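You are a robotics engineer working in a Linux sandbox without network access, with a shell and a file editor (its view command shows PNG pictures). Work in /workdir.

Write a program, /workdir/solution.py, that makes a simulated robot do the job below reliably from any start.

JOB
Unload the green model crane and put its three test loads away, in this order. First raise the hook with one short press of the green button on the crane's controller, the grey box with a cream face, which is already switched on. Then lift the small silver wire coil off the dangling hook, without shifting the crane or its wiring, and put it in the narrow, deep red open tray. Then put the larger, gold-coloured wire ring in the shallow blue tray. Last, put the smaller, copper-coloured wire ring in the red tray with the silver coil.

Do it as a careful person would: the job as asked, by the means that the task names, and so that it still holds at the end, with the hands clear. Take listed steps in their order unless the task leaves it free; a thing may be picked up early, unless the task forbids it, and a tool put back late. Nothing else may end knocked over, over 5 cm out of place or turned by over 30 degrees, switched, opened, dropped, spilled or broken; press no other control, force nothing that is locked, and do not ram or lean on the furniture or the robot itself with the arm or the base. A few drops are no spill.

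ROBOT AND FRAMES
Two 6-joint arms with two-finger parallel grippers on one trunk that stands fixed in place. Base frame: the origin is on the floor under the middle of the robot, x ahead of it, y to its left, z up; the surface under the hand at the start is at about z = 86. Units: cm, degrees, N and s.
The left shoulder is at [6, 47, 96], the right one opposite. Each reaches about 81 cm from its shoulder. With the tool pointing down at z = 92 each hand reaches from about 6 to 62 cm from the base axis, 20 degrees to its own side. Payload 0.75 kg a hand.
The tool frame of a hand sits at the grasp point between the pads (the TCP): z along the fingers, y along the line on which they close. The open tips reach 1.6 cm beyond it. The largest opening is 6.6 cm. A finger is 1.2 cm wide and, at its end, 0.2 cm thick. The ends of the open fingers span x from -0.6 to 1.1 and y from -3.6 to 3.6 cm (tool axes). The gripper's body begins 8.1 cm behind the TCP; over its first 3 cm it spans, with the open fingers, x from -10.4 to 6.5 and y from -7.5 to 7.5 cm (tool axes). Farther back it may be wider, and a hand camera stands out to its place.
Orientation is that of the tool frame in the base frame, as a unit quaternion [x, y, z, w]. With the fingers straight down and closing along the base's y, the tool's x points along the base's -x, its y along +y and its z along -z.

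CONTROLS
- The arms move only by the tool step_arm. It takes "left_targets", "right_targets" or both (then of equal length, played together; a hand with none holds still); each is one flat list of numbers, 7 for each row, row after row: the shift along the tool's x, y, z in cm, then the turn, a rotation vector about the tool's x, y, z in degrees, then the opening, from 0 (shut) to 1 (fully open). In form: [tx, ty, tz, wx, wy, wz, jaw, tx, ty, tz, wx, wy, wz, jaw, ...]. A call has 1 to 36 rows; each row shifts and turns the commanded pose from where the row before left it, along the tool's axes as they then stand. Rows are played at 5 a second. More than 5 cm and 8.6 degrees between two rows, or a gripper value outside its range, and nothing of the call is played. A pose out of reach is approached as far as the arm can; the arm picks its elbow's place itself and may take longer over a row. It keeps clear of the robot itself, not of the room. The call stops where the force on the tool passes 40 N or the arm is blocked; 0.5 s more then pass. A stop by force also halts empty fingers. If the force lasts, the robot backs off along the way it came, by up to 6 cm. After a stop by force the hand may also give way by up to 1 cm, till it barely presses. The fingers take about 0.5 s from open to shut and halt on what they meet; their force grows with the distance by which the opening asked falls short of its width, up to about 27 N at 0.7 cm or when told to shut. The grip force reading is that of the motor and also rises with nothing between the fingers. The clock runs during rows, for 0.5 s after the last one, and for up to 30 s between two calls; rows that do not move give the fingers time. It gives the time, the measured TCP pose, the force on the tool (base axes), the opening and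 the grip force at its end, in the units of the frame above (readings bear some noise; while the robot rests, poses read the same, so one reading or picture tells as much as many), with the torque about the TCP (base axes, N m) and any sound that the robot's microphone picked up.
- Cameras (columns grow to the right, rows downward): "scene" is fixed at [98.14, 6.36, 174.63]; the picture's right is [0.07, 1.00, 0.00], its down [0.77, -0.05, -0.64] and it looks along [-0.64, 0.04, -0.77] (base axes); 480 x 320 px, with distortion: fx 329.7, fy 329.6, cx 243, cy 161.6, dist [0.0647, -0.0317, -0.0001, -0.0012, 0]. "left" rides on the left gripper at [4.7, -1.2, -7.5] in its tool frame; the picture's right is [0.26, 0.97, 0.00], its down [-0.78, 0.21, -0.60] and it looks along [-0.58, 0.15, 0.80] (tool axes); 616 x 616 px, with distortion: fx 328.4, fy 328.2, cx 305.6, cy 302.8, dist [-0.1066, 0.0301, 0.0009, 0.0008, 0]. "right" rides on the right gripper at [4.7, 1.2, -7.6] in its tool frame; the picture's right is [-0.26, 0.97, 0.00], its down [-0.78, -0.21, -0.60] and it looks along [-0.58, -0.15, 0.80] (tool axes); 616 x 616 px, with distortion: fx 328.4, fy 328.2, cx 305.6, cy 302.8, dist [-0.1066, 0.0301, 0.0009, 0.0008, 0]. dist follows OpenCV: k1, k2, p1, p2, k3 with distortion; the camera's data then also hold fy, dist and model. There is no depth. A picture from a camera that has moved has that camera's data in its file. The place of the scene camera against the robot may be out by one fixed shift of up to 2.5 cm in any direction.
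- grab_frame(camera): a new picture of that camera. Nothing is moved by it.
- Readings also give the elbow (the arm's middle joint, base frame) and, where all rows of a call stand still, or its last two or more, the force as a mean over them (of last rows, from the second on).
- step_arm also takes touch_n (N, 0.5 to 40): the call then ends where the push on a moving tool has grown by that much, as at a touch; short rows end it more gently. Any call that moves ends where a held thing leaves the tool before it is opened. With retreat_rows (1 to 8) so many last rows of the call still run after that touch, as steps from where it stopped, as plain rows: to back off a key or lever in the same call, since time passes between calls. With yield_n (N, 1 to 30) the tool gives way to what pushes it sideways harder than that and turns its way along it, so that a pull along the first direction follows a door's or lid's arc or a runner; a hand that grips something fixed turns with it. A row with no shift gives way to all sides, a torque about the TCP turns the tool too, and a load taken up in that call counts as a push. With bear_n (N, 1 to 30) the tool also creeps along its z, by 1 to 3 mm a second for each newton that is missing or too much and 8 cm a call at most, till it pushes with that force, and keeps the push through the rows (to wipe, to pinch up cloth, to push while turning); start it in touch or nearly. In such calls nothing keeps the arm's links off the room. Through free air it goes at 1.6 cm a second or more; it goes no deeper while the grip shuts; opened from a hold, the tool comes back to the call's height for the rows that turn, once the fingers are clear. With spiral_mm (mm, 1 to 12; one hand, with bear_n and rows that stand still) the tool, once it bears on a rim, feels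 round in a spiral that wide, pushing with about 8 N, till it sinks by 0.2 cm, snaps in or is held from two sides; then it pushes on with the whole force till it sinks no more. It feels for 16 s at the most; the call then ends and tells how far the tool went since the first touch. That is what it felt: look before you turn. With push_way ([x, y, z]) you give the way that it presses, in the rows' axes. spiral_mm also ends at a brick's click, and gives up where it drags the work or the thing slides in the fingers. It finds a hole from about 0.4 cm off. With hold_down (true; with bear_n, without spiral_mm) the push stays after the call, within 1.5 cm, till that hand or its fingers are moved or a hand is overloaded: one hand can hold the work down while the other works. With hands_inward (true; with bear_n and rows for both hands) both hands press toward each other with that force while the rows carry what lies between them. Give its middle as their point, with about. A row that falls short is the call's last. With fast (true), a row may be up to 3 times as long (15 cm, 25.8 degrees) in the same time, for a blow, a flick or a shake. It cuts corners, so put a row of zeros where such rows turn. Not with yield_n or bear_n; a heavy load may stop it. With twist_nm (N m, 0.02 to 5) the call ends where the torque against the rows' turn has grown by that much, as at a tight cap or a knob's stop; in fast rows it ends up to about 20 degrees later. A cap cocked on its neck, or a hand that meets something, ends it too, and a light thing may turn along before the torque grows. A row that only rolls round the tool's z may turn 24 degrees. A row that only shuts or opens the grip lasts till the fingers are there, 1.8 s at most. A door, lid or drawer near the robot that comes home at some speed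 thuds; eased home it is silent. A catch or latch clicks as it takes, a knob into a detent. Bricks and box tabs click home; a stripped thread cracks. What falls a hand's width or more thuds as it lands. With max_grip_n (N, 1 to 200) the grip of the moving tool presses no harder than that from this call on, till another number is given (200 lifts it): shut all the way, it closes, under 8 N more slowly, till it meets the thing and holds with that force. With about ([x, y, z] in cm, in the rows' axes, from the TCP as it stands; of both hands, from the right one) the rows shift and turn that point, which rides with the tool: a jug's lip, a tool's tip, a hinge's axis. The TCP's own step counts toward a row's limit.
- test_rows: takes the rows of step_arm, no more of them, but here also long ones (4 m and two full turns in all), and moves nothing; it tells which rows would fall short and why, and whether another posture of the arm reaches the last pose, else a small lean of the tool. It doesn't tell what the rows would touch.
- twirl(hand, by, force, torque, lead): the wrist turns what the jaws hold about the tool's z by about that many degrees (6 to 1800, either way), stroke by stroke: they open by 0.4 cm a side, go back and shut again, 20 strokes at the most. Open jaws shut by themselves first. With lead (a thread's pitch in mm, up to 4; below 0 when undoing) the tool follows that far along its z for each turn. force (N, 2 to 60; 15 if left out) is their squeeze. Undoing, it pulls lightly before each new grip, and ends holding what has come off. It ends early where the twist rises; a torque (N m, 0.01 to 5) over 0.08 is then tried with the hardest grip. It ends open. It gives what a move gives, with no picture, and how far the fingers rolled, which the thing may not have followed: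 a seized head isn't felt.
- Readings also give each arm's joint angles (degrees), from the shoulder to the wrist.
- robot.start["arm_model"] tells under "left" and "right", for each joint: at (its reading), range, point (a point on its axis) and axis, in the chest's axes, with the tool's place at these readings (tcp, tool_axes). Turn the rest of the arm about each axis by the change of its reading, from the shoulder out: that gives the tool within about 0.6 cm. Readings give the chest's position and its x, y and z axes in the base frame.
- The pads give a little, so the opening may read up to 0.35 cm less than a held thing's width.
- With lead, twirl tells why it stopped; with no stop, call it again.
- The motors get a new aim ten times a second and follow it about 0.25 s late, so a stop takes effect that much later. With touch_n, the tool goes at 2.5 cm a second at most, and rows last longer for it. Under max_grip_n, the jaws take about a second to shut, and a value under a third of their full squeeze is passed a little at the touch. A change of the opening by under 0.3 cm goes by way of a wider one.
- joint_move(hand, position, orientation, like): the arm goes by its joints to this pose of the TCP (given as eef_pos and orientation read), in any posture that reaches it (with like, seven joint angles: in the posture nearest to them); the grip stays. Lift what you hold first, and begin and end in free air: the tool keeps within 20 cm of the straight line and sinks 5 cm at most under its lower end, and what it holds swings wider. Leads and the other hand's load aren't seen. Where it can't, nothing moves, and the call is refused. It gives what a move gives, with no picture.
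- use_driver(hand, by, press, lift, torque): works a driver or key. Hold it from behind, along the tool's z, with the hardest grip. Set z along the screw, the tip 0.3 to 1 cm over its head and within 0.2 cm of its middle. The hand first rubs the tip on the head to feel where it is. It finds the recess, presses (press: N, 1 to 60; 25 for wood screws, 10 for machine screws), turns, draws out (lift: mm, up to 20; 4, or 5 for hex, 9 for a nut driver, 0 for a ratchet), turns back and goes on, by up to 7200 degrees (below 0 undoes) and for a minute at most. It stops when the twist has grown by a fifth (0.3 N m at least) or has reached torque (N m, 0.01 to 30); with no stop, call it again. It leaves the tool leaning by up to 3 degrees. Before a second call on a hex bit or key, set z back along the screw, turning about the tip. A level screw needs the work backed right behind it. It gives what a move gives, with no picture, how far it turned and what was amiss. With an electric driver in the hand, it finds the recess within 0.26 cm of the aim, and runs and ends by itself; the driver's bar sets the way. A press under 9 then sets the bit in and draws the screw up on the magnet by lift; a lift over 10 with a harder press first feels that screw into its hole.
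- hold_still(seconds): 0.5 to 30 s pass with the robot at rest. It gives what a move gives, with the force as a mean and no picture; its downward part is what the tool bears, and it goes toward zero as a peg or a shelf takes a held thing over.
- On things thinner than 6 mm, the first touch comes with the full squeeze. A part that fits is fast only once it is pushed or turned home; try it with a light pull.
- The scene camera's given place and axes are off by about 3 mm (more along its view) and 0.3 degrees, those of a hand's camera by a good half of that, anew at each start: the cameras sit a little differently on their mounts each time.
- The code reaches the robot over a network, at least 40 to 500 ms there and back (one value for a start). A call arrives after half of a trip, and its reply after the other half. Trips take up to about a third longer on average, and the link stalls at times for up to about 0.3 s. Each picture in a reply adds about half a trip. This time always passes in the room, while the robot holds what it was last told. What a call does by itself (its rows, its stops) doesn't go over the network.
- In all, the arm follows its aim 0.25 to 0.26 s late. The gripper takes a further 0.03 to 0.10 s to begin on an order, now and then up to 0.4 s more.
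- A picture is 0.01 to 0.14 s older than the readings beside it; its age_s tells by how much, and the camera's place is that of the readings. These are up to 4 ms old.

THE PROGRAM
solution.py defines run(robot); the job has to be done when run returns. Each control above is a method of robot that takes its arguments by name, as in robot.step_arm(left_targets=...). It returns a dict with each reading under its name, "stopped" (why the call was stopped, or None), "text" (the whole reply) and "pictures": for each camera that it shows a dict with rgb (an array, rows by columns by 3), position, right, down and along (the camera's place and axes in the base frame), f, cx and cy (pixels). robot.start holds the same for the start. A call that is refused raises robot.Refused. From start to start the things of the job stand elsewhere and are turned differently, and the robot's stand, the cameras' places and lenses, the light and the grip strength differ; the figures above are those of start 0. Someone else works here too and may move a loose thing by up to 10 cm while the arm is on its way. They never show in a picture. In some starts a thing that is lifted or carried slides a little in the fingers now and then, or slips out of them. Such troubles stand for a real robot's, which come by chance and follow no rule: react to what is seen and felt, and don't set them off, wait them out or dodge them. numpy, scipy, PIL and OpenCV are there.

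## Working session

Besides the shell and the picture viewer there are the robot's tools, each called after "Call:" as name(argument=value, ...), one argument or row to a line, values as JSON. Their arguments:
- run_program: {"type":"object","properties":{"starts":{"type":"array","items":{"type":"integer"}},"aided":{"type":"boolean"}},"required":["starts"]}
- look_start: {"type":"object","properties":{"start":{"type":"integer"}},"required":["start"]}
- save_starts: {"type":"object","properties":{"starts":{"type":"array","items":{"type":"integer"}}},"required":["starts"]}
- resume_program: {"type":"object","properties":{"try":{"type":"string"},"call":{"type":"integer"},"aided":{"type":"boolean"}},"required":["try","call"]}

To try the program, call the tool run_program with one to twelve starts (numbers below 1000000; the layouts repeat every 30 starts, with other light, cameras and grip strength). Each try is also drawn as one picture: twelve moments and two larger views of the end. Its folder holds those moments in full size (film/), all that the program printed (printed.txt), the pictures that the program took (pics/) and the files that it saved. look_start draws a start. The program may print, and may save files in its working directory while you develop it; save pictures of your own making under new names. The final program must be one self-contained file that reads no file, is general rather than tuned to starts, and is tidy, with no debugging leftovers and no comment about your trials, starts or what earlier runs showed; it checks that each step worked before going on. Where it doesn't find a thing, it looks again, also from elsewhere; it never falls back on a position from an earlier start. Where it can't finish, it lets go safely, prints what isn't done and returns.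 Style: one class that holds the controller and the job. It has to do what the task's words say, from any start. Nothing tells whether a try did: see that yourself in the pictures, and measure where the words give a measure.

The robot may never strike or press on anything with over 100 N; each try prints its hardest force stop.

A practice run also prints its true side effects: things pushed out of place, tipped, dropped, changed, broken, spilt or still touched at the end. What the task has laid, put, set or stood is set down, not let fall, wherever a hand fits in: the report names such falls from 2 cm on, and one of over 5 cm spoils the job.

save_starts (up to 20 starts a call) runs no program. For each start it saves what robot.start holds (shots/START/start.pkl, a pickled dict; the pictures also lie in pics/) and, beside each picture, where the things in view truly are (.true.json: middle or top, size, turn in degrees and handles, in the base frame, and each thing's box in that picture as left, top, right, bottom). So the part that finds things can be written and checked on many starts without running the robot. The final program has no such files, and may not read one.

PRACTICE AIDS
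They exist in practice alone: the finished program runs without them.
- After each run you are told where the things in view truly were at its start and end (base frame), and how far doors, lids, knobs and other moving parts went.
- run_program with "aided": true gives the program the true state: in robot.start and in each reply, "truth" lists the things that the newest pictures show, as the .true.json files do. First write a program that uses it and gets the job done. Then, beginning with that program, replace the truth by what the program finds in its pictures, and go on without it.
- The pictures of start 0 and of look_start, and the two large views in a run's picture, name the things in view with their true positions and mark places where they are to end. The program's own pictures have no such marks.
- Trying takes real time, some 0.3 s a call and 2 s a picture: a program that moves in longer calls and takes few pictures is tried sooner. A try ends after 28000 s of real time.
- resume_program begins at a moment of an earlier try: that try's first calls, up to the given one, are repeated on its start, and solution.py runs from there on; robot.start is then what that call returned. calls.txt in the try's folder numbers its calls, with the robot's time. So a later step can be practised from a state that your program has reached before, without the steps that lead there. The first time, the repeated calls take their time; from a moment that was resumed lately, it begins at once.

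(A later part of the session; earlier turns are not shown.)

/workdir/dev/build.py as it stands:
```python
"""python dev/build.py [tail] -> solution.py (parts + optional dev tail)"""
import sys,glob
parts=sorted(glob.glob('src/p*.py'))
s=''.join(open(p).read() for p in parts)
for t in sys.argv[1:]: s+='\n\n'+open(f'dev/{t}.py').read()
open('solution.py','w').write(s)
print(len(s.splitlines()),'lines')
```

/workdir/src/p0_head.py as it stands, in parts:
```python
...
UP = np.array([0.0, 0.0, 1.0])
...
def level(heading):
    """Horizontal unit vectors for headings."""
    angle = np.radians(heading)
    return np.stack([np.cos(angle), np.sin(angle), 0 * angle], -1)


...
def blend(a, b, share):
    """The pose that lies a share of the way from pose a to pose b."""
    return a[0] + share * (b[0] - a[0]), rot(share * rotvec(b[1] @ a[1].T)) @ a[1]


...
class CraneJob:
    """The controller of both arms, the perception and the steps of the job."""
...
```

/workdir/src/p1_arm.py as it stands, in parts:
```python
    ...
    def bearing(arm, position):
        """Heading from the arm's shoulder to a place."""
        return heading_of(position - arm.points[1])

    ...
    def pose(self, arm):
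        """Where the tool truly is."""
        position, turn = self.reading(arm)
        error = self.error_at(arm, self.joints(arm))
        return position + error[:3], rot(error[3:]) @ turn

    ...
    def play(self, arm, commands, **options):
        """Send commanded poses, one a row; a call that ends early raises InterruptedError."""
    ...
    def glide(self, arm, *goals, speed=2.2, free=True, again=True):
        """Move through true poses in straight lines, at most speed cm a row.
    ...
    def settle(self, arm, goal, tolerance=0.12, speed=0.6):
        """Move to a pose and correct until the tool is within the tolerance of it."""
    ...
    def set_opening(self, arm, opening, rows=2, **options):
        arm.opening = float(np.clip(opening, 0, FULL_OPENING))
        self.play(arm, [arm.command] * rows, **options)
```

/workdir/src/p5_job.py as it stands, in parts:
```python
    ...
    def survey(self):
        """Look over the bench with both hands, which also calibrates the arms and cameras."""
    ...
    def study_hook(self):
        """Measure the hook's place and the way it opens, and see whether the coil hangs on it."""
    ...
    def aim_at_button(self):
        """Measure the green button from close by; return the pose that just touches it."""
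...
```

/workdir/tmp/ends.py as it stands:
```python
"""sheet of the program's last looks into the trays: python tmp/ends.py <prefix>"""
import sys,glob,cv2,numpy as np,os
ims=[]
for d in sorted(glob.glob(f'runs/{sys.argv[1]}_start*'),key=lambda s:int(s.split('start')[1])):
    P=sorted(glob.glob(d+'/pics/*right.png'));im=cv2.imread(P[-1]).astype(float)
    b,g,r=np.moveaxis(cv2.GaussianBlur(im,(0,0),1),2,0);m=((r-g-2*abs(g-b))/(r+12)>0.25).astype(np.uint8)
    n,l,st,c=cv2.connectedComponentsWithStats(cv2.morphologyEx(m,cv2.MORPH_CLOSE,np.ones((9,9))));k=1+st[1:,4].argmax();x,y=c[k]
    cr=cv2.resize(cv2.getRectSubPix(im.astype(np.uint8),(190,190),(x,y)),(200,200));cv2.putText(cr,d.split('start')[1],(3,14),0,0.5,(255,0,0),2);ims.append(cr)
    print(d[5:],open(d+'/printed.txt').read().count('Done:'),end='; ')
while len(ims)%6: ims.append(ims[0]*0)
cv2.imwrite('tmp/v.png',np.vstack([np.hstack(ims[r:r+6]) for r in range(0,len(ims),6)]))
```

Call:
run_program(
  starts=[160,161,162,163,164,165,166,167,168,169],
)

```text
start 160: the program ran to its end; ended at 264 s after 119 calls; force stops 0; side effects: none; picture: runs/028_start160/film.png
truly, at the start (base frame, cm): hook up button middle [54.2, 10.0, 90.3], slid to -0.0 (shut 0.0, open 0.3); solder coil middle [62.3, -10.5, 91.7], turned -118.0 degrees; small red tray middle [35.7, 5.0, 87.0], turned -120.0 degrees; brass wire coil middle [42.7, -27.0, 86.2], turned -90.0 degrees; blue load tray middle [31.4, -9.3, 86.4], turned -20.0 degrees; copper wire coil middle [47.7, -17.0, 86.2], turned -90.0 degrees; blue shop towel middle [37.3, 56.3, 86.1]; crane controller plug middle [55.3, 64.0, 90.3], turned -90.0 degrees; crane controller cord middle [51.7, 45.1, 87.0]; hoist line middle [62.3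, -10.5, 96.3], slid to 0.0 (shut -4.4, open 6.9); crane hook middle [62.3, -10.5, 93.7], turned to -0.0 degrees (shut -100.0, open 100.0); connector box middle [60.2, -10.9, 88.0], turned -85.0 degrees; soldering iron rest middle [67.1, 49.0, 88.3], turned -90.0 degrees; control cable middle [56.7, -2.7, 86.3]; crane boom middle [67.0, -15.4, 95.2], turned to -0.0 degrees (shut 0.0, open 360.0); solder reel middle [73.0, 61.0, 87.4], turned -90.0 degrees
truly, at the end (base frame, cm): hook up button middle [54.2, 10.0, 90.3], slid to -0.0 (shut 0.0, open 0.3); solder coil middle [35.3, 4.9, 86.6], turned -98.0 degrees; small red tray middle [35.8, 5.2, 87.0], turned -123.0 degrees; brass wire coil middle [31.2, -9.3, 86.6], turned -70.0 degrees; blue load tray middle [31.4, -9.3, 86.4], turned -20.0 degrees; blue shop towel middle [37.3, 56.3, 86.1]; crane controller cord middle [51.7, 45.1, 87.0]; swing left button middle [54.2, 17.4, 90.3], slid to -0.0 (shut 0.0, open 0.3); hoist line middle [62.3, -10.4, 97.6], slid to -1.26 (shut -4.4, open 6.9); crane hook middle [62.3, -10.4, 95.0], turned to 1.2 degrees (shut -100.0, open 100.0); connector box middle [60.2, -10.9, 88.0], turned -85.0 degrees; steel rule middle [62.3, -21.7, 86.0], turned -77.0 degrees; swing right button middle [54.2, 14.4, 90.3], slid to -0.0 (shut 0.0, open 0.3); practice circuit board middle [61.8, 32.0, 86.5], turned -90.0 degrees; crane power switch middle [57.9, 17.1, 90.3], turned to 12.0 degrees (shut -12.0, open 12.0); control cable middle [56.7, -2.7, 86.3]
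truly, parts that move: hook up button slides from 0 (shut) to 3 (open) mm: -0 at the start, -0 to -0 on the way, -0 at the end; hoist line slides from -44 (shut) to 69 (open) mm: 0 at the start, -12.6 to 0 on the way, -12.6 at the end; crane hook turns from -100 (shut) to 100 (open) degrees: -0 at the start, -0 to 1.2 on the way, 1.2 at the end; crane boom turns from 0 (shut) to 360 (open) degrees: -0 at the start, -0 to -0 on the way, -0 at the end; swing left button slides from 0 (shut) to 3 (open) mm: -0 at the start, -0 to -0 on the way, -0 at the end; swing right button slides from 0 (shut) to 3 (open) mm: -0 at the start, -0 to -0 on the way, -0 at the end; crane power switch turns from -12 (shut) to 12 (open) degrees: 12 at the start, 12 to 12 on the way, 12 at the end; hook down button slides from 0 (shut) to 3 (open) mm: -0 at the start, -0 to -0 on the way, -0 at the end
Done: raise the hook
Done: put the silver load in the red tray
Done: put the gold load in the blue tray
Done: put the copper load in the red tray

start 161: the program ran to its end; ended at 256 s after 128 calls; force stops 0; side effects: none; picture: runs/028_start161/film.png
truly, at the start (base frame, cm): hook up button middle [54.2, 15.0, 90.3], slid to -0.0 (shut 0.0, open 0.3); solder coil middle [62.3, -5.5, 91.7], turned -118.0 degrees; small red tray middle [47.0, 2.0, 87.0], turned -86.0 degrees; brass wire coil middle [42.7, -22.0, 86.2], turned -90.0 degrees; blue load tray middle [38.9, -16.8, 86.4], turned 152.0 degrees; copper wire coil middle [47.7, -12.0, 86.2], turned -90.0 degrees; blue shop towel middle [37.3, 61.3, 86.1]; crane controller plug middle [55.3, 69.0, 90.3], turned -90.0 degrees; crane controller cord middle [51.7, 50.1, 87.0]; hoist line middle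 [62.3, -5.5, 96.3], slid to 0.0 (shut -4.4, open 6.9); crane hook middle [62.3, -5.5, 93.7], turned to -0.0 degrees (shut -100.0, open 100.0); connector box middle [60.2, -5.9, 88.0], turned -85.0 degrees; steel rule middle [62.3, -16.7, 86.0], turned -77.0 degrees; control cable middle [56.7, 2.3, 86.3]; crane boom middle [67.0, -10.4, 95.2], turned to -0.0 degrees (shut 0.0, open 360.0); soldering iron rest middle [67.1, 54.0, 88.3], turned -90.0 degrees
truly, at the end (base frame, cm): hook up button middle [54.2, 15.0, 90.3], slid to -0.0 (shut 0.0, open 0.3); solder coil middle [46.8, 2.0, 86.6], turned -126.0 degrees; small red tray middle [47.0, 1.9, 87.0], turned -85.0 degrees; brass wire coil middle [38.9, -17.0, 86.6], turned 9.0 degrees; blue load tray middle [38.9, -16.8, 86.4], turned 152.0 degrees; copper wire coil middle [47.4, 1.9, 86.9], turned -49.0 degrees; crane controller cord middle [51.7, 50.1, 87.0]; blue shop towel middle [37.3, 61.3, 86.1]; swing left button middle [54.2, 22.4, 90.3], slid to -0.0 (shut 0.0, open 0.3); swing right button middle [54.2, 19.4, 90.3], slid to -0.0 (shut 0.0, open 0.3); crane power switch middle [57.9, 22.1, 90.3], turned to 12.0 degrees (shut -12.0, open 12.0); practice circuit board middle [61.8, 37.0, 86.5], turned -90.0 degrees; hoist line middle [62.3, -5.5, 99.6], slid to -0.43 (shut -1.5, open 2.4); steel rule middle [62.3, -16.7, 86.0], turned -77.0 degrees; hoist line middle [62.4, -5.5, 98.5], slid to -0.87 (shut -3.0, open 4.6); crane controller middle [55.8, 17.2, 88.0], turned -90.0 degrees
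truly, parts that move: hook up button slides from 0 (shut) to 3 (open) mm: -0 at the start, -0 to -0 on the way, -0 at the end; hoist line slides from -44 (shut) to 69 (open) mm: 0 at the start, -13 to 0 on the way, -13 at the end; crane hook turns from -100 (shut) to 100 (open) degrees: -0 at the start, -0.4 to 42.2 on the way, 3.2 at the end; crane boom turns from 0 (shut) to 360 (open) degrees: -0 at the start, -0 to -0 on the way, 0 at the end; swing left button slides from 0 (shut) to 3 (open) mm: -0 at the start, -0 to -0 on the way, -0 at the end; swing right button slides from 0 (shut) to 3 (open) mm: -0 at the start, -0 to -0 on the way, -0 at the end; crane power switch turns from -12 (shut) to 12 (open) degrees: 12 at the start, 12 to 12 on the way, 12 at the end; hook down button slides from 0 (shut) to 3 (open) mm: -0 at the start, -0 to -0 on the way, -0 at the end
Done: raise the hook
Done: put the silver load in the red tray
Done: put the gold load in the blue tray
Done: put the copper load in the red tray

start 162: the program ran to its end; ended at 275 s after 130 calls; force stops 0; side effects: none; picture: runs/028_start162/film.png
truly, at the start (base frame, cm): hook up button middle [49.2, 15.0, 90.3], slid to -0.0 (shut 0.0, open 0.3); solder coil middle [57.3, -5.5, 91.7], turned -118.0 degrees; small red tray middle [30.5, 10.0, 87.0], turned 86.0 degrees; brass wire coil middle [37.7, -22.0, 86.2], turned -90.0 degrees; blue load tray middle [30.0, 1.8, 86.4], turned -130.0 degrees; copper wire coil middle [42.7, -12.0, 86.2], turned -90.0 degrees; blue shop towel middle [32.3, 61.3, 86.1]; crane controller plug middle [50.3, 69.0, 90.3], turned -90.0 degrees; crane controller cord middle [46.7, 50.1, 87.0]; hoist line middle [57.3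, -5.5, 96.3], slid to 0.0 (shut -4.4, open 6.9); crane hook middle [57.3, -5.5, 93.7], turned to -0.0 degrees (shut -100.0, open 100.0); connector box middle [55.2, -5.9, 88.0], turned -85.0 degrees; control cable middle [51.7, 2.3, 86.3]; hook down button middle [49.2, 12.0, 90.3], slid to -0.0 (shut 0.0, open 0.3); crane boom middle [62.0, -10.4, 95.2], turned to -0.0 degrees (shut 0.0, open 360.0); driver board middle [57.2, -3.1, 87.0], turned -90.0 degrees
truly, at the end (base frame, cm): hook up button middle [49.2, 15.0, 90.3], slid to -0.0 (shut 0.0, open 0.3); solder coil middle [30.4, 10.3, 86.6], turned -135.0 degrees; small red tray middle [30.5, 10.0, 87.0], turned 86.0 degrees; brass wire coil middle [29.8, 1.5, 86.6], turned -22.0 degrees; blue load tray middle [30.0, 1.8, 86.4], turned -130.0 degrees; crane controller cord middle [46.7, 50.1, 87.0]; swing left button middle [49.2, 22.4, 90.3], slid to -0.0 (shut 0.0, open 0.3); swing right button middle [49.2, 19.4, 90.3], slid to -0.0 (shut 0.0, open 0.3); blue shop towel middle [32.3, 61.3, 86.1]; crane power switch middle [52.9, 22.1, 90.3], turned to 12.0 degrees (shut -12.0, open 12.0); hoist line middle [57.3, -5.4, 99.6], slid to -0.44 (shut -1.5, open 2.4); practice circuit board middle [56.8, 37.0, 86.5], turned -90.0 degrees; steel rule middle [57.3, -16.7, 86.0], turned -77.0 degrees; hoist line middle [57.3, -5.4, 97.6], slid to -1.32 (shut -4.4, open 6.9); crane hook middle [57.3, -5.4, 95.0], turned to -0.4 degrees (shut -100.0, open 100.0); crane controller middle [50.8, 17.2, 88.0], turned -90.0 degrees
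truly, parts that move: hook up button slides from 0 (shut) to 3 (open) mm: -0 at the start, -0 to -0 on the way, -0 at the end; hoist line slides from -44 (shut) to 69 (open) mm: 0 at the start, -13.2 to 0 on the way, -13.2 at the end; crane hook turns from -100 (shut) to 100 (open) degrees: -0 at the start, -0.4 to -0 on the way, -0.4 at the end; hook down button slides from 0 (shut) to 3 (open) mm: -0 at the start, -0 to -0 on the way, -0 at the end; crane boom turns from 0 (shut) to 360 (open) degrees: -0 at the start, -0 to -0 on the way, 0 at the end; swing left button slides from 0 (shut) to 3 (open) mm: -0 at the start, -0 to -0 on the way, -0 at the end; swing right button slides from 0 (shut) to 3 (open) mm: -0 at the start, -0 to -0 on the way, -0 at the end; crane power switch turns from -12 (shut) to 12 (open) degrees: 12 at the start, 12 to 12 on the way, 12 at the end
Done: raise the hook
Done: put the silver load in the red tray
Done: put the gold load in the blue tray
Done: put the copper load in the red tray

start 163: the program ran to its end; ended at 277 s after 115 calls; force stops 0; side effects: none; picture: runs/028_start163/film.png
truly, at the start (base frame, cm): hook up button middle [54.2, 10.0, 90.3], slid to -0.0 (shut 0.0, open 0.3); small red tray middle [53.1, -10.5, 87.0], turned 90.0 degrees; brass wire coil middle [42.7, -27.0, 86.2], turned -90.0 degrees; blue load tray middle [37.7, -21.7, 86.4], turned -63.0 degrees; copper wire coil middle [47.7, -17.0, 86.2], turned -90.0 degrees; blue shop towel middle [37.3, 56.3, 86.1]; crane controller plug middle [55.3, 64.0, 90.3], turned -90.0 degrees; crane controller cord middle [51.7, 45.1, 87.0]; steel rule middle [62.3, -21.7, 86.0], turned -77.0 degrees; connector box middle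 [60.2, -10.9, 88.0], turned -85.0 degrees; crane boom middle [67.0, -15.4, 95.2], turned to -0.0 degrees (shut 0.0, open 360.0); big flat screwdriver middle [68.0, -34.8, 87.5], turned 63.0 degrees; cell tester middle [56.5, -54.5, 87.1], turned -90.0 degrees; soldering iron rest middle [67.1, 49.0, 88.3], turned -90.0 degrees; model crane middle [66.4, -17.0, 89.8], turned -90.0 degrees; soldering iron middle [67.7, 49.0, 89.7], turned 180.0 degrees
truly, at the end (base frame, cm): hook up button middle [54.2, 10.0, 90.3], slid to -0.0 (shut 0.0, open 0.3); solder coil middle [52.8, -10.3, 86.6], turned -150.0 degrees; small red tray middle [53.1, -10.5, 87.0], turned 90.0 degrees; brass wire coil middle [37.6, -21.8, 86.6], turned -27.0 degrees; blue load tray middle [37.7, -21.7, 86.4], turned -63.0 degrees; blue shop towel middle [37.3, 56.3, 86.1]; crane controller cord middle [51.7, 45.1, 87.0]; swing left button middle [54.2, 17.4, 90.3], slid to -0.0 (shut 0.0, open 0.3); hoist line middle [62.4, -10.5, 97.5], slid to -1.21 (shut -4.4, open 6.9); crane hook middle [62.4, -10.5, 94.9], turned to 2.2 degrees (shut -100.0, open 100.0); connector box middle [60.2, -10.9, 88.0], turned -85.0 degrees; steel rule middle [62.3, -21.7, 86.0], turned -77.0 degrees; swing right button middle [54.2, 14.4, 90.3], slid to -0.0 (shut 0.0, open 0.3); crane power switch middle [57.9, 17.1, 90.3], turned to 12.0 degrees (shut -12.0, open 12.0); control cable middle [56.7, -2.7, 86.3]; crane boom middle [67.0, -15.4, 95.2], turned to 0.0 degrees (shut 0.0, open 360.0)
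truly, parts that move: hook up button slides from 0 (shut) to 3 (open) mm: -0 at the start, -0 to -0 on the way, -0 at the end; crane boom turns from 0 (shut) to 360 (open) degrees: -0 at the start, -0 to -0 on the way, 0 at the end; swing left button slides from 0 (shut) to 3 (open) mm: -0 at the start, -0 to -0 on the way, -0 at the end; swing right button slides from 0 (shut) to 3 (open) mm: -0 at the start, -0 to -0 on the way, -0 at the end; crane power switch turns from -12 (shut) to 12 (open) degrees: 12 at the start, 12 to 12 on the way, 12 at the end; hoist line slides from -44 (shut) to 69 (open) mm: 0 at the start, -12.1 to 0 on the way, -12.1 at the end; crane hook turns from -100 (shut) to 100 (open) degrees: -0 at the start, -0.1 to 2.2 on the way, 2.2 at the end; hook down button slides from 0 (shut) to 3 (open) mm: -0 at the start, -0 to -0 on the way, -0 at the end
Done: raise the hook
Done: put the silver load in the red tray
Done: put the gold load in the blue tray
Done: put the copper load in the red tray

start 164: the program ran to its end; ended at 264 s after 114 calls; force stops 0; side effects: none; picture: runs/028_start164/film.png
truly, at the start (base frame, cm): hook up button middle [54.2, 10.0, 90.3], slid to -0.0 (shut 0.0, open 0.3); solder coil middle [62.3, -10.5, 91.7], turned -118.0 degrees; small red tray middle [48.5, -3.2, 87.0], turned 84.0 degrees; brass wire coil middle [42.7, -27.0, 86.2], turned -90.0 degrees; blue load tray middle [35.6, -12.3, 86.4], turned -24.0 degrees; copper wire coil middle [47.7, -17.0, 86.2], turned -90.0 degrees; blue shop towel middle [37.3, 56.3, 86.1]; crane controller plug middle [55.3, 64.0, 90.3], turned -90.0 degrees; crane controller cord middle [51.7, 45.1, 87.0]; crane hook middle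 [62.3, -10.5, 93.7], turned to -0.0 degrees (shut -100.0, open 100.0); steel rule middle [62.3, -21.7, 86.0], turned -77.0 degrees; connector box middle [60.2, -10.9, 88.0], turned -85.0 degrees; crane boom middle [67.0, -15.4, 95.2], turned to -0.0 degrees (shut 0.0, open 360.0); model crane middle [66.4, -17.0, 89.8], turned -90.0 degrees; slewing gear middle [66.2, -15.1, 88.1], turned to -0.0 degrees (shut 0.0, open 360.0); control cable middle [56.7, -2.7, 86.3]
truly, at the end (base frame, cm): hook up button middle [54.2, 10.0, 90.3], slid to -0.0 (shut 0.0, open 0.3); solder coil middle [48.2, -3.3, 86.6], turned -137.0 degrees; small red tray middle [48.5, -3.2, 87.0], turned 84.0 degrees; brass wire coil middle [35.3, -12.4, 86.6], turned -77.0 degrees; blue load tray middle [35.6, -12.3, 86.4], turned -24.0 degrees; blue shop towel middle [37.3, 56.3, 86.1]; crane controller cord middle [51.7, 45.1, 87.0]; hoist line middle [62.3, -10.4, 97.7], slid to -1.35 (shut -4.4, open 6.9); swing left button middle [54.2, 17.4, 90.3], slid to -0.0 (shut 0.0, open 0.3); crane hook middle [62.3, -10.4, 95.1], turned to 3.3 degrees (shut -100.0, open 100.0); connector box middle [60.2, -10.9, 88.0], turned -85.0 degrees; steel rule middle [62.3, -21.7, 86.0], turned -77.0 degrees; swing right button middle [54.2, 14.4, 90.3], slid to -0.0 (shut 0.0, open 0.3); practice circuit board middle [61.8, 32.0, 86.5], turned -90.0 degrees; crane power switch middle [57.9, 17.1, 90.3], turned to 12.0 degrees (shut -12.0, open 12.0); control cable middle [56.7, -2.7, 86.3]
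truly, parts that move: hook up button slides from 0 (shut) to 3 (open) mm: -0 at the start, -0 to -0 on the way, -0 at the end; crane hook turns from -100 (shut) to 100 (open) degrees: -0 at the start, -0 to 3.3 on the way, 3.3 at the end; crane boom turns from 0 (shut) to 360 (open) degrees: -0 at the start, -0 to -0 on the way, 0 at the end; slewing gear turns from 0 (shut) to 360 (open) degrees: -0 at the start, -0 to -0 on the way, 0 at the end; swing left button slides from 0 (shut) to 3 (open) mm: -0 at the start, -0 to -0 on the way, -0 at the end; swing right button slides from 0 (shut) to 3 (open) mm: -0 at the start, -0 to -0 on the way, -0 at the end; crane power switch turns from -12 (shut) to 12 (open) degrees: 12 at the start, 12 to 12 on the way, 12 at the end; hoist line slides from -44 (shut) to 69 (open) mm: 0 at the start, -13.5 to 0 on the way, -13.5 at the end
Done: raise the hook
Done: put the silver load in the red tray
Done: put the gold load in the blue tray
Done: put the copper load in the red tray

start 165: the program ran to its end; ended at 280 s after 118 calls; force stops 1, the hardest at 40 N; side effects: none; picture: runs/028_start165/film.png
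truly, at the start (base frame, cm): hook up button middle [54.2, 10.0, 90.3], slid to -0.0 (shut 0.0, open 0.3); solder coil middle [62.3, -10.5, 91.7], turned -118.0 degrees; small red tray middle [48.5, -8.4, 87.0], turned 12.0 degrees; brass wire coil middle [42.7, -27.0, 86.2], turned -90.0 degrees; blue load tray middle [41.2, -15.4, 86.4], turned -159.0 degrees; copper wire coil middle [47.7, -17.0, 86.2], turned -90.0 degrees; blue shop towel middle [37.3, 56.3, 86.1]; crane controller plug middle [55.3, 64.0, 90.3], turned -90.0 degrees; crane controller cord middle [51.7, 45.1, 87.0]; hoist line middle [62.3, -10.5, 96.3], slid to 0.0 (shut -4.4, open 6.9); crane hook middle [62.3, -10.5, 93.7], turned to -0.0 degrees (shut -100.0, open 100.0); connector box middle [60.2, -10.9, 88.0], turned -85.0 degrees; crane boom middle [67.0, -15.4, 95.2], turned to -0.0 degrees (shut 0.0, open 360.0); steel rule middle [62.3, -21.7, 86.0], turned -77.0 degrees; soldering iron rest middle [67.1, 49.0, 88.3], turned -90.0 degrees; model crane middle [66.4, -17.0, 89.8], turned -90.0 degrees
truly, at the end (base frame, cm): hook up button middle [54.2, 10.0, 90.3], slid to -0.0 (shut 0.0, open 0.3); solder coil middle [48.6, -8.7, 86.6], turned -127.0 degrees; small red tray middle [48.5, -8.4, 87.0], turned 12.0 degrees; brass wire coil middle [41.0, -15.6, 86.6], turned -43.0 degrees; blue load tray middle [41.2, -15.4, 86.4], turned -159.0 degrees; copper wire coil middle [48.4, -7.9, 86.8], turned -126.0 degrees; blue shop towel middle [37.3, 56.3, 86.1]; crane controller cord middle [51.7, 45.1, 87.0]; hoist line middle [62.4, -10.5, 98.4], slid to -2.08 (shut -4.4, open 6.9); swing left button middle [54.2, 17.4, 90.3], slid to -0.0 (shut 0.0, open 0.3); crane hook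 middle [62.3, -10.5, 95.8], turned to 6.6 degrees (shut -100.0, open 100.0); connector box middle [60.2, -10.9, 88.0], turned -85.0 degrees; steel rule middle [62.3, -21.7, 86.0], turned -77.0 degrees; swing right button middle [54.2, 14.4, 90.3], slid to -0.0 (shut 0.0, open 0.3); practice circuit board middle [61.8, 32.0, 86.5], turned -90.0 degrees; control cable middle [56.7, -2.7, 86.3]
truly, parts that move: hook up button slides from 0 (shut) to 3 (open) mm: -0 at the start, -0 to 2.2 on the way, -0 at the end; hoist line slides from -44 (shut) to 69 (open) mm: 0 at the start, -20.8 to 0 on the way, -20.8 at the end; crane hook turns from -100 (shut) to 100 (open) degrees: -0 at the start, -0.2 to 6.6 on the way, 6.6 at the end; crane boom turns from 0 (shut) to 360 (open) degrees: -0 at the start, -0 to -0 on the way, 0 at the end; swing left button slides from 0 (shut) to 3 (open) mm: -0 at the start, -0 to -0 on the way, -0 at the end; swing right button slides from 0 (shut) to 3 (open) mm: -0 at the start, -0 to -0 on the way, -0 at the end; crane power switch turns from -12 (shut) to 12 (open) degrees: 12 at the start, 12 to 12 on the way, 12 at the end; hook down button slides from 0 (shut) to 3 (open) mm: -0 at the start, -0 to -0 on the way, -0 at the end
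The press was cut short: stopped in row 4 (left hand): the force on the tool passed its limit at 40 N (the readings are from after the stop); the commanded pose is now the measured one
Done: raise the hook
Done: put the silver load in the red tray
Done: put the gold load in the blue tray
Done: put the copper load in the red tray

start 166: the program ran to its end; ended at 262 s after 120 calls; force stops 0; side effects: none; picture: runs/028_start166/film.png
truly, at the start (base frame, cm): hook up button middle [49.2, 20.0, 90.3], slid to -0.0 (shut 0.0, open 0.3); solder coil middle [57.3, -0.5, 91.7], turned -118.0 degrees; small red tray middle [41.2, 0.8, 87.0], turned 129.0 degrees; brass wire coil middle [37.7, -17.0, 86.2], turned -90.0 degrees; blue load tray middle [30.2, 3.2, 86.4], turned -31.0 degrees; copper wire coil middle [42.7, -7.0, 86.2], turned -90.0 degrees; blue shop towel middle [32.3, 66.3, 86.1]; crane controller plug middle [50.3, 74.0, 90.3], turned -90.0 degrees; crane controller cord middle [46.7, 55.1, 87.0]; hoist line middle [57.3, -0.5, 96.3], slid to 0.0 (shut -4.4, open 6.9); crane hook middle [57.3, -0.5, 93.7], turned to -0.0 degrees (shut -100.0, open 100.0); connector box middle [55.2, -0.9, 88.0], turned -85.0 degrees; control cable middle [51.7, 7.3, 86.3]; steel rule middle [57.3, -11.7, 86.0], turned -77.0 degrees; crane boom middle [62.0, -5.4, 95.2], turned to -0.0 degrees (shut 0.0, open 360.0); driver board middle [57.2, 1.9, 87.0], turned -90.0 degrees
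truly, at the end (base frame, cm): hook up button middle [49.2, 20.0, 90.3], slid to -0.0 (shut 0.0, open 0.3); solder coil middle [41.1, 0.7, 86.6], turned -92.0 degrees; small red tray middle [41.2, 0.8, 87.0], turned 129.0 degrees; brass wire coil middle [30.0, 3.2, 86.6], turned -67.0 degrees; blue load tray middle [30.2, 3.2, 86.4], turned -32.0 degrees; copper wire coil middle [41.9, 1.3, 86.8], turned 168.0 degrees; swing left button middle [49.2, 27.4, 90.3], slid to -0.0 (shut 0.0, open 0.3); swing right button middle [49.2, 24.4, 90.3], slid to -0.0 (shut 0.0, open 0.3); crane power switch middle [52.9, 27.1, 90.3], turned to 12.0 degrees (shut -12.0, open 12.0); crane controller cord middle [46.7, 55.1, 87.0]; crane controller middle [50.8, 22.2, 88.0], turned -90.0 degrees; hook down button middle [49.2, 17.0, 90.3], slid to -0.0 (shut 0.0, open 0.3); speed dial middle [52.7, 17.5, 90.7], turned to -0.0 degrees (shut -60.0, open 60.0); cell tester middle [51.5, -44.5, 87.1], turned -90.0 degrees; steel rule middle [57.3, -11.7, 86.0], turned -77.0 degrees; big flat screwdriver middle [63.0, -24.8, 87.5], turned 63.0 degrees
truly, parts that move: hook up button slides from 0 (shut) to 3 (open) mm: -0 at the start, -0 to -0 on the way, -0 at the end; hoist line slides from -44 (shut) to 69 (open) mm: 0 at the start, -13.6 to 0 on the way, -13.6 at the end; crane hook turns from -100 (shut) to 100 (open) degrees: -0 at the start, -1.4 to 2.7 on the way, 2.7 at the end; crane boom turns from 0 (shut) to 360 (open) degrees: -0 at the start, -0 to -0 on the way, -0 at the end; swing left button slides from 0 (shut) to 3 (open) mm: -0 at the start, -0 to -0 on the way, -0 at the end; swing right button slides from 0 (shut) to 3 (open) mm: -0 at the start, -0 to -0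 on the way, -0 at the end; crane power switch turns from -12 (shut) to 12 (open) degrees: 12 at the start, 12 to 12 on the way, 12 at the end; hook down button slides from 0 (shut) to 3 (open) mm: -0 at the start, -0 to -0 on the way, -0 at the end
Done: raise the hook
Done: put the silver load in the red tray
Done: put the gold load in the blue tray
Done: put the copper load in the red tray

start 167: the program ran to its end; ended at 307 s after 138 calls; force stops 0; side effects: none; picture: runs/028_start167/film.png
truly, at the start (base frame, cm): hook up button middle [54.2, 15.0, 90.3], slid to -0.0 (shut 0.0, open 0.3); solder coil middle [62.3, -5.5, 91.7], turned -118.0 degrees; small red tray middle [49.5, 1.6, 87.0], turned 174.0 degrees; brass wire coil middle [42.7, -22.0, 86.2], turned -90.0 degrees; blue load tray middle [49.5, -19.0, 86.4], turned 130.0 degrees; copper wire coil middle [47.7, -12.0, 86.2], turned -90.0 degrees; blue shop towel middle [37.3, 61.3, 86.1]; crane controller plug middle [55.3, 69.0, 90.3], turned -90.0 degrees; crane controller cord middle [51.7, 50.1, 87.0]; hoist line middle [62.3, -5.5, 96.3], slid to 0.0 (shut -4.4, open 6.9); crane hook middle [62.3, -5.5, 93.7], turned to -0.0 degrees (shut -100.0, open 100.0); connector box middle [60.2, -5.9, 88.0], turned -85.0 degrees; control cable middle [56.7, 2.3, 86.3]; steel rule middle [62.3, -16.7, 86.0], turned -77.0 degrees; crane boom middle [67.0, -10.4, 95.2], turned to -0.0 degrees (shut 0.0, open 360.0); driver board middle [62.2, -3.1, 87.0], turned -90.0 degrees
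truly, at the end (base frame, cm): hook up button middle [54.2, 15.0, 90.3], slid to -0.0 (shut 0.0, open 0.3); solder coil middle [49.5, 1.8, 86.6], turned -146.0 degrees; small red tray middle [49.5, 1.6, 87.0], turned 174.0 degrees; brass wire coil middle [49.4, -18.9, 86.6], turned -91.0 degrees; blue load tray middle [49.5, -19.0, 86.4], turned 130.0 degrees; crane controller cord middle [51.7, 50.1, 87.0]; blue shop towel middle [37.3, 61.3, 86.1]; swing left button middle [54.2, 22.4, 90.3], slid to -0.0 (shut 0.0, open 0.3); swing right button middle [54.2, 19.4, 90.3], slid to -0.0 (shut 0.0, open 0.3); crane power switch middle [57.9, 22.1, 90.3], turned to 12.0 degrees (shut -12.0, open 12.0); hoist line middle [62.3, -5.5, 99.6], slid to -0.43 (shut -1.5, open 2.4); steel rule middle [62.3, -16.7, 86.0], turned -77.0 degrees; practice circuit board middle [61.8, 37.0, 86.5], turned -90.0 degrees; hoist line middle [62.3, -5.5, 98.5], slid to -0.86 (shut -3.0, open 4.6); hoist line middle [62.3, -5.5, 97.6], slid to -1.28 (shut -4.4, open 6.9); crane controller middle [55.8, 17.2, 88.0], turned -90.0 degrees
truly, parts that move: hook up button slides from 0 (shut) to 3 (open) mm: -0 at the start, -0 to -0 on the way, -0 at the end; hoist line slides from -44 (shut) to 69 (open) mm: 0 at the start, -12.8 to 0 on the way, -12.8 at the end; crane hook turns from -100 (shut) to 100 (open) degrees: -0 at the start, -0.4 to 4.1 on the way, 4.1 at the end; crane boom turns from 0 (shut) to 360 (open) degrees: -0 at the start, -0 to -0 on the way, 0 at the end; swing left button slides from 0 (shut) to 3 (open) mm: -0 at the start, -0 to -0 on the way, -0 at the end; swing right button slides from 0 (shut) to 3 (open) mm: -0 at the start, -0 to -0 on the way, -0 at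 the end; crane power switch turns from -12 (shut) to 12 (open) degrees: 12 at the start, 12 to 12 on the way, 12 at the end; hook down button slides from 0 (shut) to 3 (open) mm: -0 at the start, -0 to -0 on the way, -0 at the end
Done: raise the hook
Done: put the silver load in the red tray
Done: put the gold load in the blue tray
Looking again: stopped in row 18 (right hand): the held thing left the tool; the commanded pose is now the measured one
Done: put the copper load in the red tray

start 168: the program ran to its end; ended at 223 s after 113 calls; force stops 0; side effects: none; picture: runs/028_start168/film.png
truly, at the start (base frame, cm): hook up button middle [49.2, 10.0, 90.3], slid to -0.0 (shut 0.0, open 0.3); solder coil middle [57.3, -10.5, 91.7], turned -118.0 degrees; small red tray middle [45.4, -12.5, 87.0], turned 39.0 degrees; brass wire coil middle [37.7, -27.0, 86.2], turned -90.0 degrees; blue load tray middle [37.0, -18.5, 86.4], turned -15.0 degrees; copper wire coil middle [42.7, -17.0, 86.2], turned -90.0 degrees; crane controller plug middle [50.3, 64.0, 90.3], turned -90.0 degrees; blue shop towel middle [32.3, 56.3, 86.1]; crane controller cord middle [46.7, 45.1, 87.0]; big flat screwdriver middle [63.0, -34.8, 87.5], turned 63.0 degrees; cell tester middle [51.5, -54.5, 87.1], turned -90.0 degrees; steel rule middle [57.3, -21.7, 86.0], turned -77.0 degrees; crane boom middle [62.0, -15.4, 95.2], turned to -0.0 degrees (shut 0.0, open 360.0); AA cell middle [59.6, -51.2, 86.7], turned -6.0 degrees; soldering iron rest middle [62.1, 49.0, 88.3], turned -90.0 degrees; model crane middle [61.4, -17.0, 89.8], turned -90.0 degrees
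truly, at the end (base frame, cm): hook up button middle [49.2, 10.0, 90.3], slid to -0.0 (shut 0.0, open 0.3); solder coil middle [45.5, -12.3, 86.6], turned 152.0 degrees; small red tray middle [45.4, -12.5, 87.0], turned 39.0 degrees; brass wire coil middle [36.8, -18.5, 86.6], turned -73.0 degrees; blue load tray middle [37.0, -18.5, 86.4], turned -15.0 degrees; crane controller cord middle [46.7, 45.1, 87.0]; blue shop towel middle [32.3, 56.3, 86.1]; hoist line middle [57.4, -10.4, 98.6], slid to -0.89 (shut -3.0, open 4.6); hoist line middle [57.4, -10.4, 97.6], slid to -1.33 (shut -4.4, open 6.9); crane hook middle [57.4, -10.4, 95.1], turned to 3.2 degrees (shut -100.0, open 100.0); connector box middle [55.2, -10.9, 88.0], turned -85.0 degrees; steel rule middle [57.3, -21.7, 86.0], turned -77.0 degrees; swing left button middle [49.2, 17.4, 90.3], slid to -0.0 (shut 0.0, open 0.3); crane boom middle [62.0, -15.4, 95.2], turned to 0.0 degrees (shut 0.0, open 360.0); practice circuit board middle [56.8, 32.0, 86.5], turned -90.0 degrees; control cable middle [51.7, -2.7, 86.3]
truly, parts that move: hook up button slides from 0 (shut) to 3 (open) mm: -0 at the start, -0 to -0 on the way, -0 at the end; crane boom turns from 0 (shut) to 360 (open) degrees: -0 at the start, -0 to -0 on the way, 0 at the end; swing left button slides from 0 (shut) to 3 (open) mm: -0 at the start, -0 to -0 on the way, -0 at the end; swing right button slides from 0 (shut) to 3 (open) mm: -0 at the start, -0 to -0 on the way, -0 at the end; crane power switch turns from -12 (shut) to 12 (open) degrees: 12 at the start, 12 to 12 on the way, 12 at the end; hoist line slides from -44 (shut) to 69 (open) mm: 0 at the start, -13.3 to 0 on the way, -13.3 at the end; crane hook turns from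 -100 (shut) to 100 (open) degrees: -0 at the start, -1 to 3.2 on the way, 3.2 at the end; hook down button slides from 0 (shut) to 3 (open) mm: -0 at the start, -0 to -0 on the way, -0 at the end
Done: raise the hook
Done: put the silver load in the red tray
Done: put the gold load in the blue tray
Done: put the copper load in the red tray

start 169: the program ran to its end; ended at 270 s after 116 calls; force stops 1, the hardest at 40 N; side effects: none; picture: runs/028_start169/film.png
truly, at the start (base frame, cm): hook up button middle [54.2, 15.0, 90.3], slid to -0.0 (shut 0.0, open 0.3); solder coil middle [62.3, -5.5, 91.7], turned -118.0 degrees; small red tray middle [34.3, 3.0, 87.0], turned 111.0 degrees; brass wire coil middle [42.7, -22.0, 86.2], turned -90.0 degrees; blue load tray middle [34.2, -22.8, 86.4], turned -157.0 degrees; copper wire coil middle [47.7, -12.0, 86.2], turned -90.0 degrees; blue shop towel middle [37.3, 61.3, 86.1]; crane controller plug middle [55.3, 69.0, 90.3], turned -90.0 degrees; crane controller cord middle [51.7, 50.1, 87.0]; steel rule middle [62.3, -16.7, 86.0], turned -77.0 degrees; connector box middle [60.2, -5.9, 88.0], turned -85.0 degrees; crane boom middle [67.0, -10.4, 95.2], turned to -0.0 degrees (shut 0.0, open 360.0); model crane middle [66.4, -12.0, 89.8], turned -90.0 degrees; big flat screwdriver middle [68.0, -29.8, 87.5], turned 63.0 degrees; slewing gear middle [66.2, -10.1, 88.1], turned to -0.0 degrees (shut 0.0, open 360.0); control cable middle [56.7, 2.3, 86.3]
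truly, at the end (base frame, cm): hook up button middle [54.2, 15.0, 90.3], slid to -0.0 (shut 0.0, open 0.3); solder coil middle [34.2, 2.9, 86.6], turned -113.0 degrees; small red tray middle [34.3, 3.1, 87.0], turned 111.0 degrees; brass wire coil middle [34.0, -23.0, 86.6], turned -35.0 degrees; blue load tray middle [34.2, -22.8, 86.4], turned -157.0 degrees; copper wire coil middle [34.4, 3.2, 86.9], turned -27.0 degrees; blue shop towel middle [37.3, 61.3, 86.1]; crane controller cord middle [51.7, 50.1, 87.0]; swing left button middle [54.2, 22.4, 90.3], slid to -0.0 (shut 0.0, open 0.3); swing right button middle [54.2, 19.4, 90.3], slid to -0.0 (shut 0.0, open 0.3); crane power switch middle [57.9, 22.1, 90.3], turned to 12.0 degrees (shut -12.0, open 12.0); steel rule middle [62.3, -16.7, 86.0], turned -77.0 degrees; hoist line middle [62.4, -5.5, 97.1], slid to -0.78 (shut -4.4, open 6.9); practice circuit board middle [61.8, 37.0, 86.5], turned -90.0 degrees; crane hook middle [62.4, -5.5, 94.5], turned to 3.3 degrees (shut -100.0, open 100.0); connector box middle [60.2, -5.9, 88.0], turned -85.0 degrees
truly, parts that move: hook up button slides from 0 (shut) to 3 (open) mm: -0 at the start, -0 to 0.9 on the way, -0 at the end; crane boom turns from 0 (shut) to 360 (open) degrees: -0 at the start, -0 to -0 on the way, 0 at the end; slewing gear turns from 0 (shut) to 360 (open) degrees: -0 at the start, -0 to -0 on the way, 0 at the end; swing left button slides from 0 (shut) to 3 (open) mm: -0 at the start, -0 to -0 on the way, -0 at the end; swing right button slides from 0 (shut) to 3 (open) mm: -0 at the start, -0 to -0 on the way, -0 at the end; crane power switch turns from -12 (shut) to 12 (open) degrees: 12 at the start, 12 to 12 on the way, 12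 at the end; hook down button slides from 0 (shut) to 3 (open) mm: -0 at the start, -0 to -0 on the way, -0 at the end; speed dial turns from -60 (shut) to 60 (open) degrees: -0 at the start, -0 to -0 on the way, 0 at the end
The press was cut short: stopped in row 4 (left hand): the force on the tool passed its limit at 40 N (the readings are from after the stop); the commanded pose is now the measured one
Done: raise the hook
Done: put the silver load in the red tray
Done: put the gold load in the blue tray
Done: put the copper load in the red tray
```

```bash
cd /workdir; python tmp/ends.py 028
```

```text
028_start160 4; 028_start161 4; 028_start162 4; 028_start163 4; 028_start164 4; 028_start165 4; 028_start166 4; 028_start167 4; 028_start168 4; 028_start169 4; 
```

View /workdir/tmp/v.png

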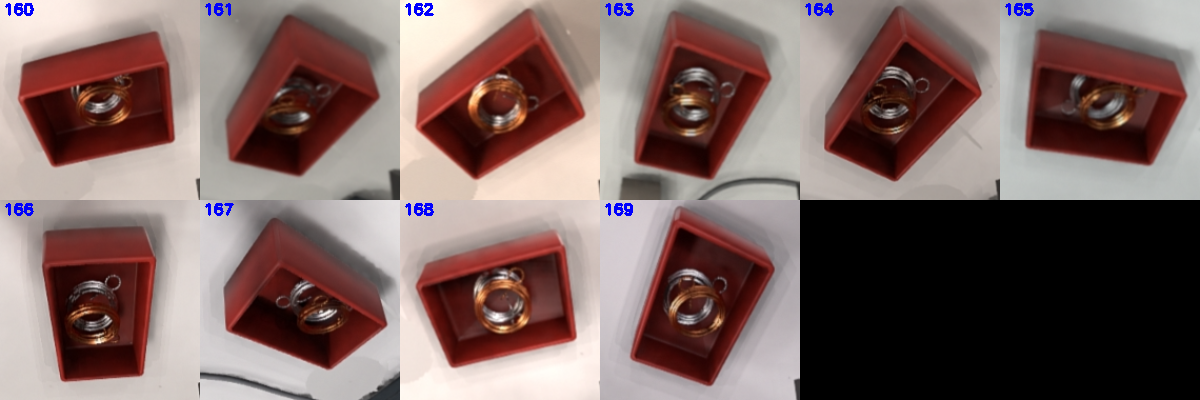

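```bash
cd /workdir; cat > dev/ex11.py <<'E'
def run(robot):
    J = CraneJob(robot); f = open('notes.txt', 'w')
    J.survey(); J.study_hook(); arm = J.left
    V = dict(base=(2, 1.5, 0, 0, 0), loose=(2, 1.5, 0, 0.3, 0), inward=(2, 1.5, -0.08, 0, 0), light=(2, 1.15, 0, 0, 0),
             near=(2, 1.5, 0, 0, -0.25), far=(2, 1.5, 0, 0, 0.25))
    for rnd in range(5):
        position0, turn = J.aim_at_button()
        out = level(J.bearing(arm, position0))
        for name in list(V) * 5:
            n, o, s, w, d = V[name]; position = position0 + d * out
            J.set_opening(arm, w, rows=3)
            try:
                J.settle(arm, (position + 1.6 * UP, turn), 0.2)
                J.glide(arm, (position + 0.7 * UP, turn), speed=0.4, free=False)
            except InterruptedError as e:
                J.glide(arm, (position + 5 * UP, turn)); continue
            start, lean = arm.command
            f0 = np.dot(J.now['left_force'], out); b = J.pose(arm)[0] - position
            pressed = (start - b + o * (s * out - UP), lean)
            released = (pressed[0] + 4.5 * UP, lean)
            msg = ''
            try: J.play(arm, [blend(arm.command, pressed, (k + 1) / n) for k in range(n)] + [pressed] * 3 + [released] * 4)
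            except InterruptedError as e: msg = 'STOP' + str(e).split()[3]
            c = J.now['text'].count('click')
            J.glide(arm, (position + 5 * UP, turn))
            print(name, c, msg or '-', int(f0), round(b @ out, 2), round(b @ np.cross(UP, out), 2), round(b[2], 2), rnd, file=f, flush=True)
        J.set_opening(arm, 0, rows=3)
E
python dev/build.py ex11
cat > tmp/pr.py <<'E'
import sys,glob,collections
A=[]
for p in sys.argv[1:]:
  for d in sorted(glob.glob(f'runs/{p}_*')):
    L=[l.split() for l in open(d+'/notes.txt')];A+=L
    print(d,len(L),'stops',[' '.join(l) for l in L if l[2]!='-'])
for n in sorted({l[0] for l in A}):
    B=[l for l in A if l[0]==n]
    print(n,len(B),'clicks',sorted(collections.Counter(l[1] for l in B).items()),'stops',sum(l[2]!='-' for l in B))
E
```

```text
1489 lines
```

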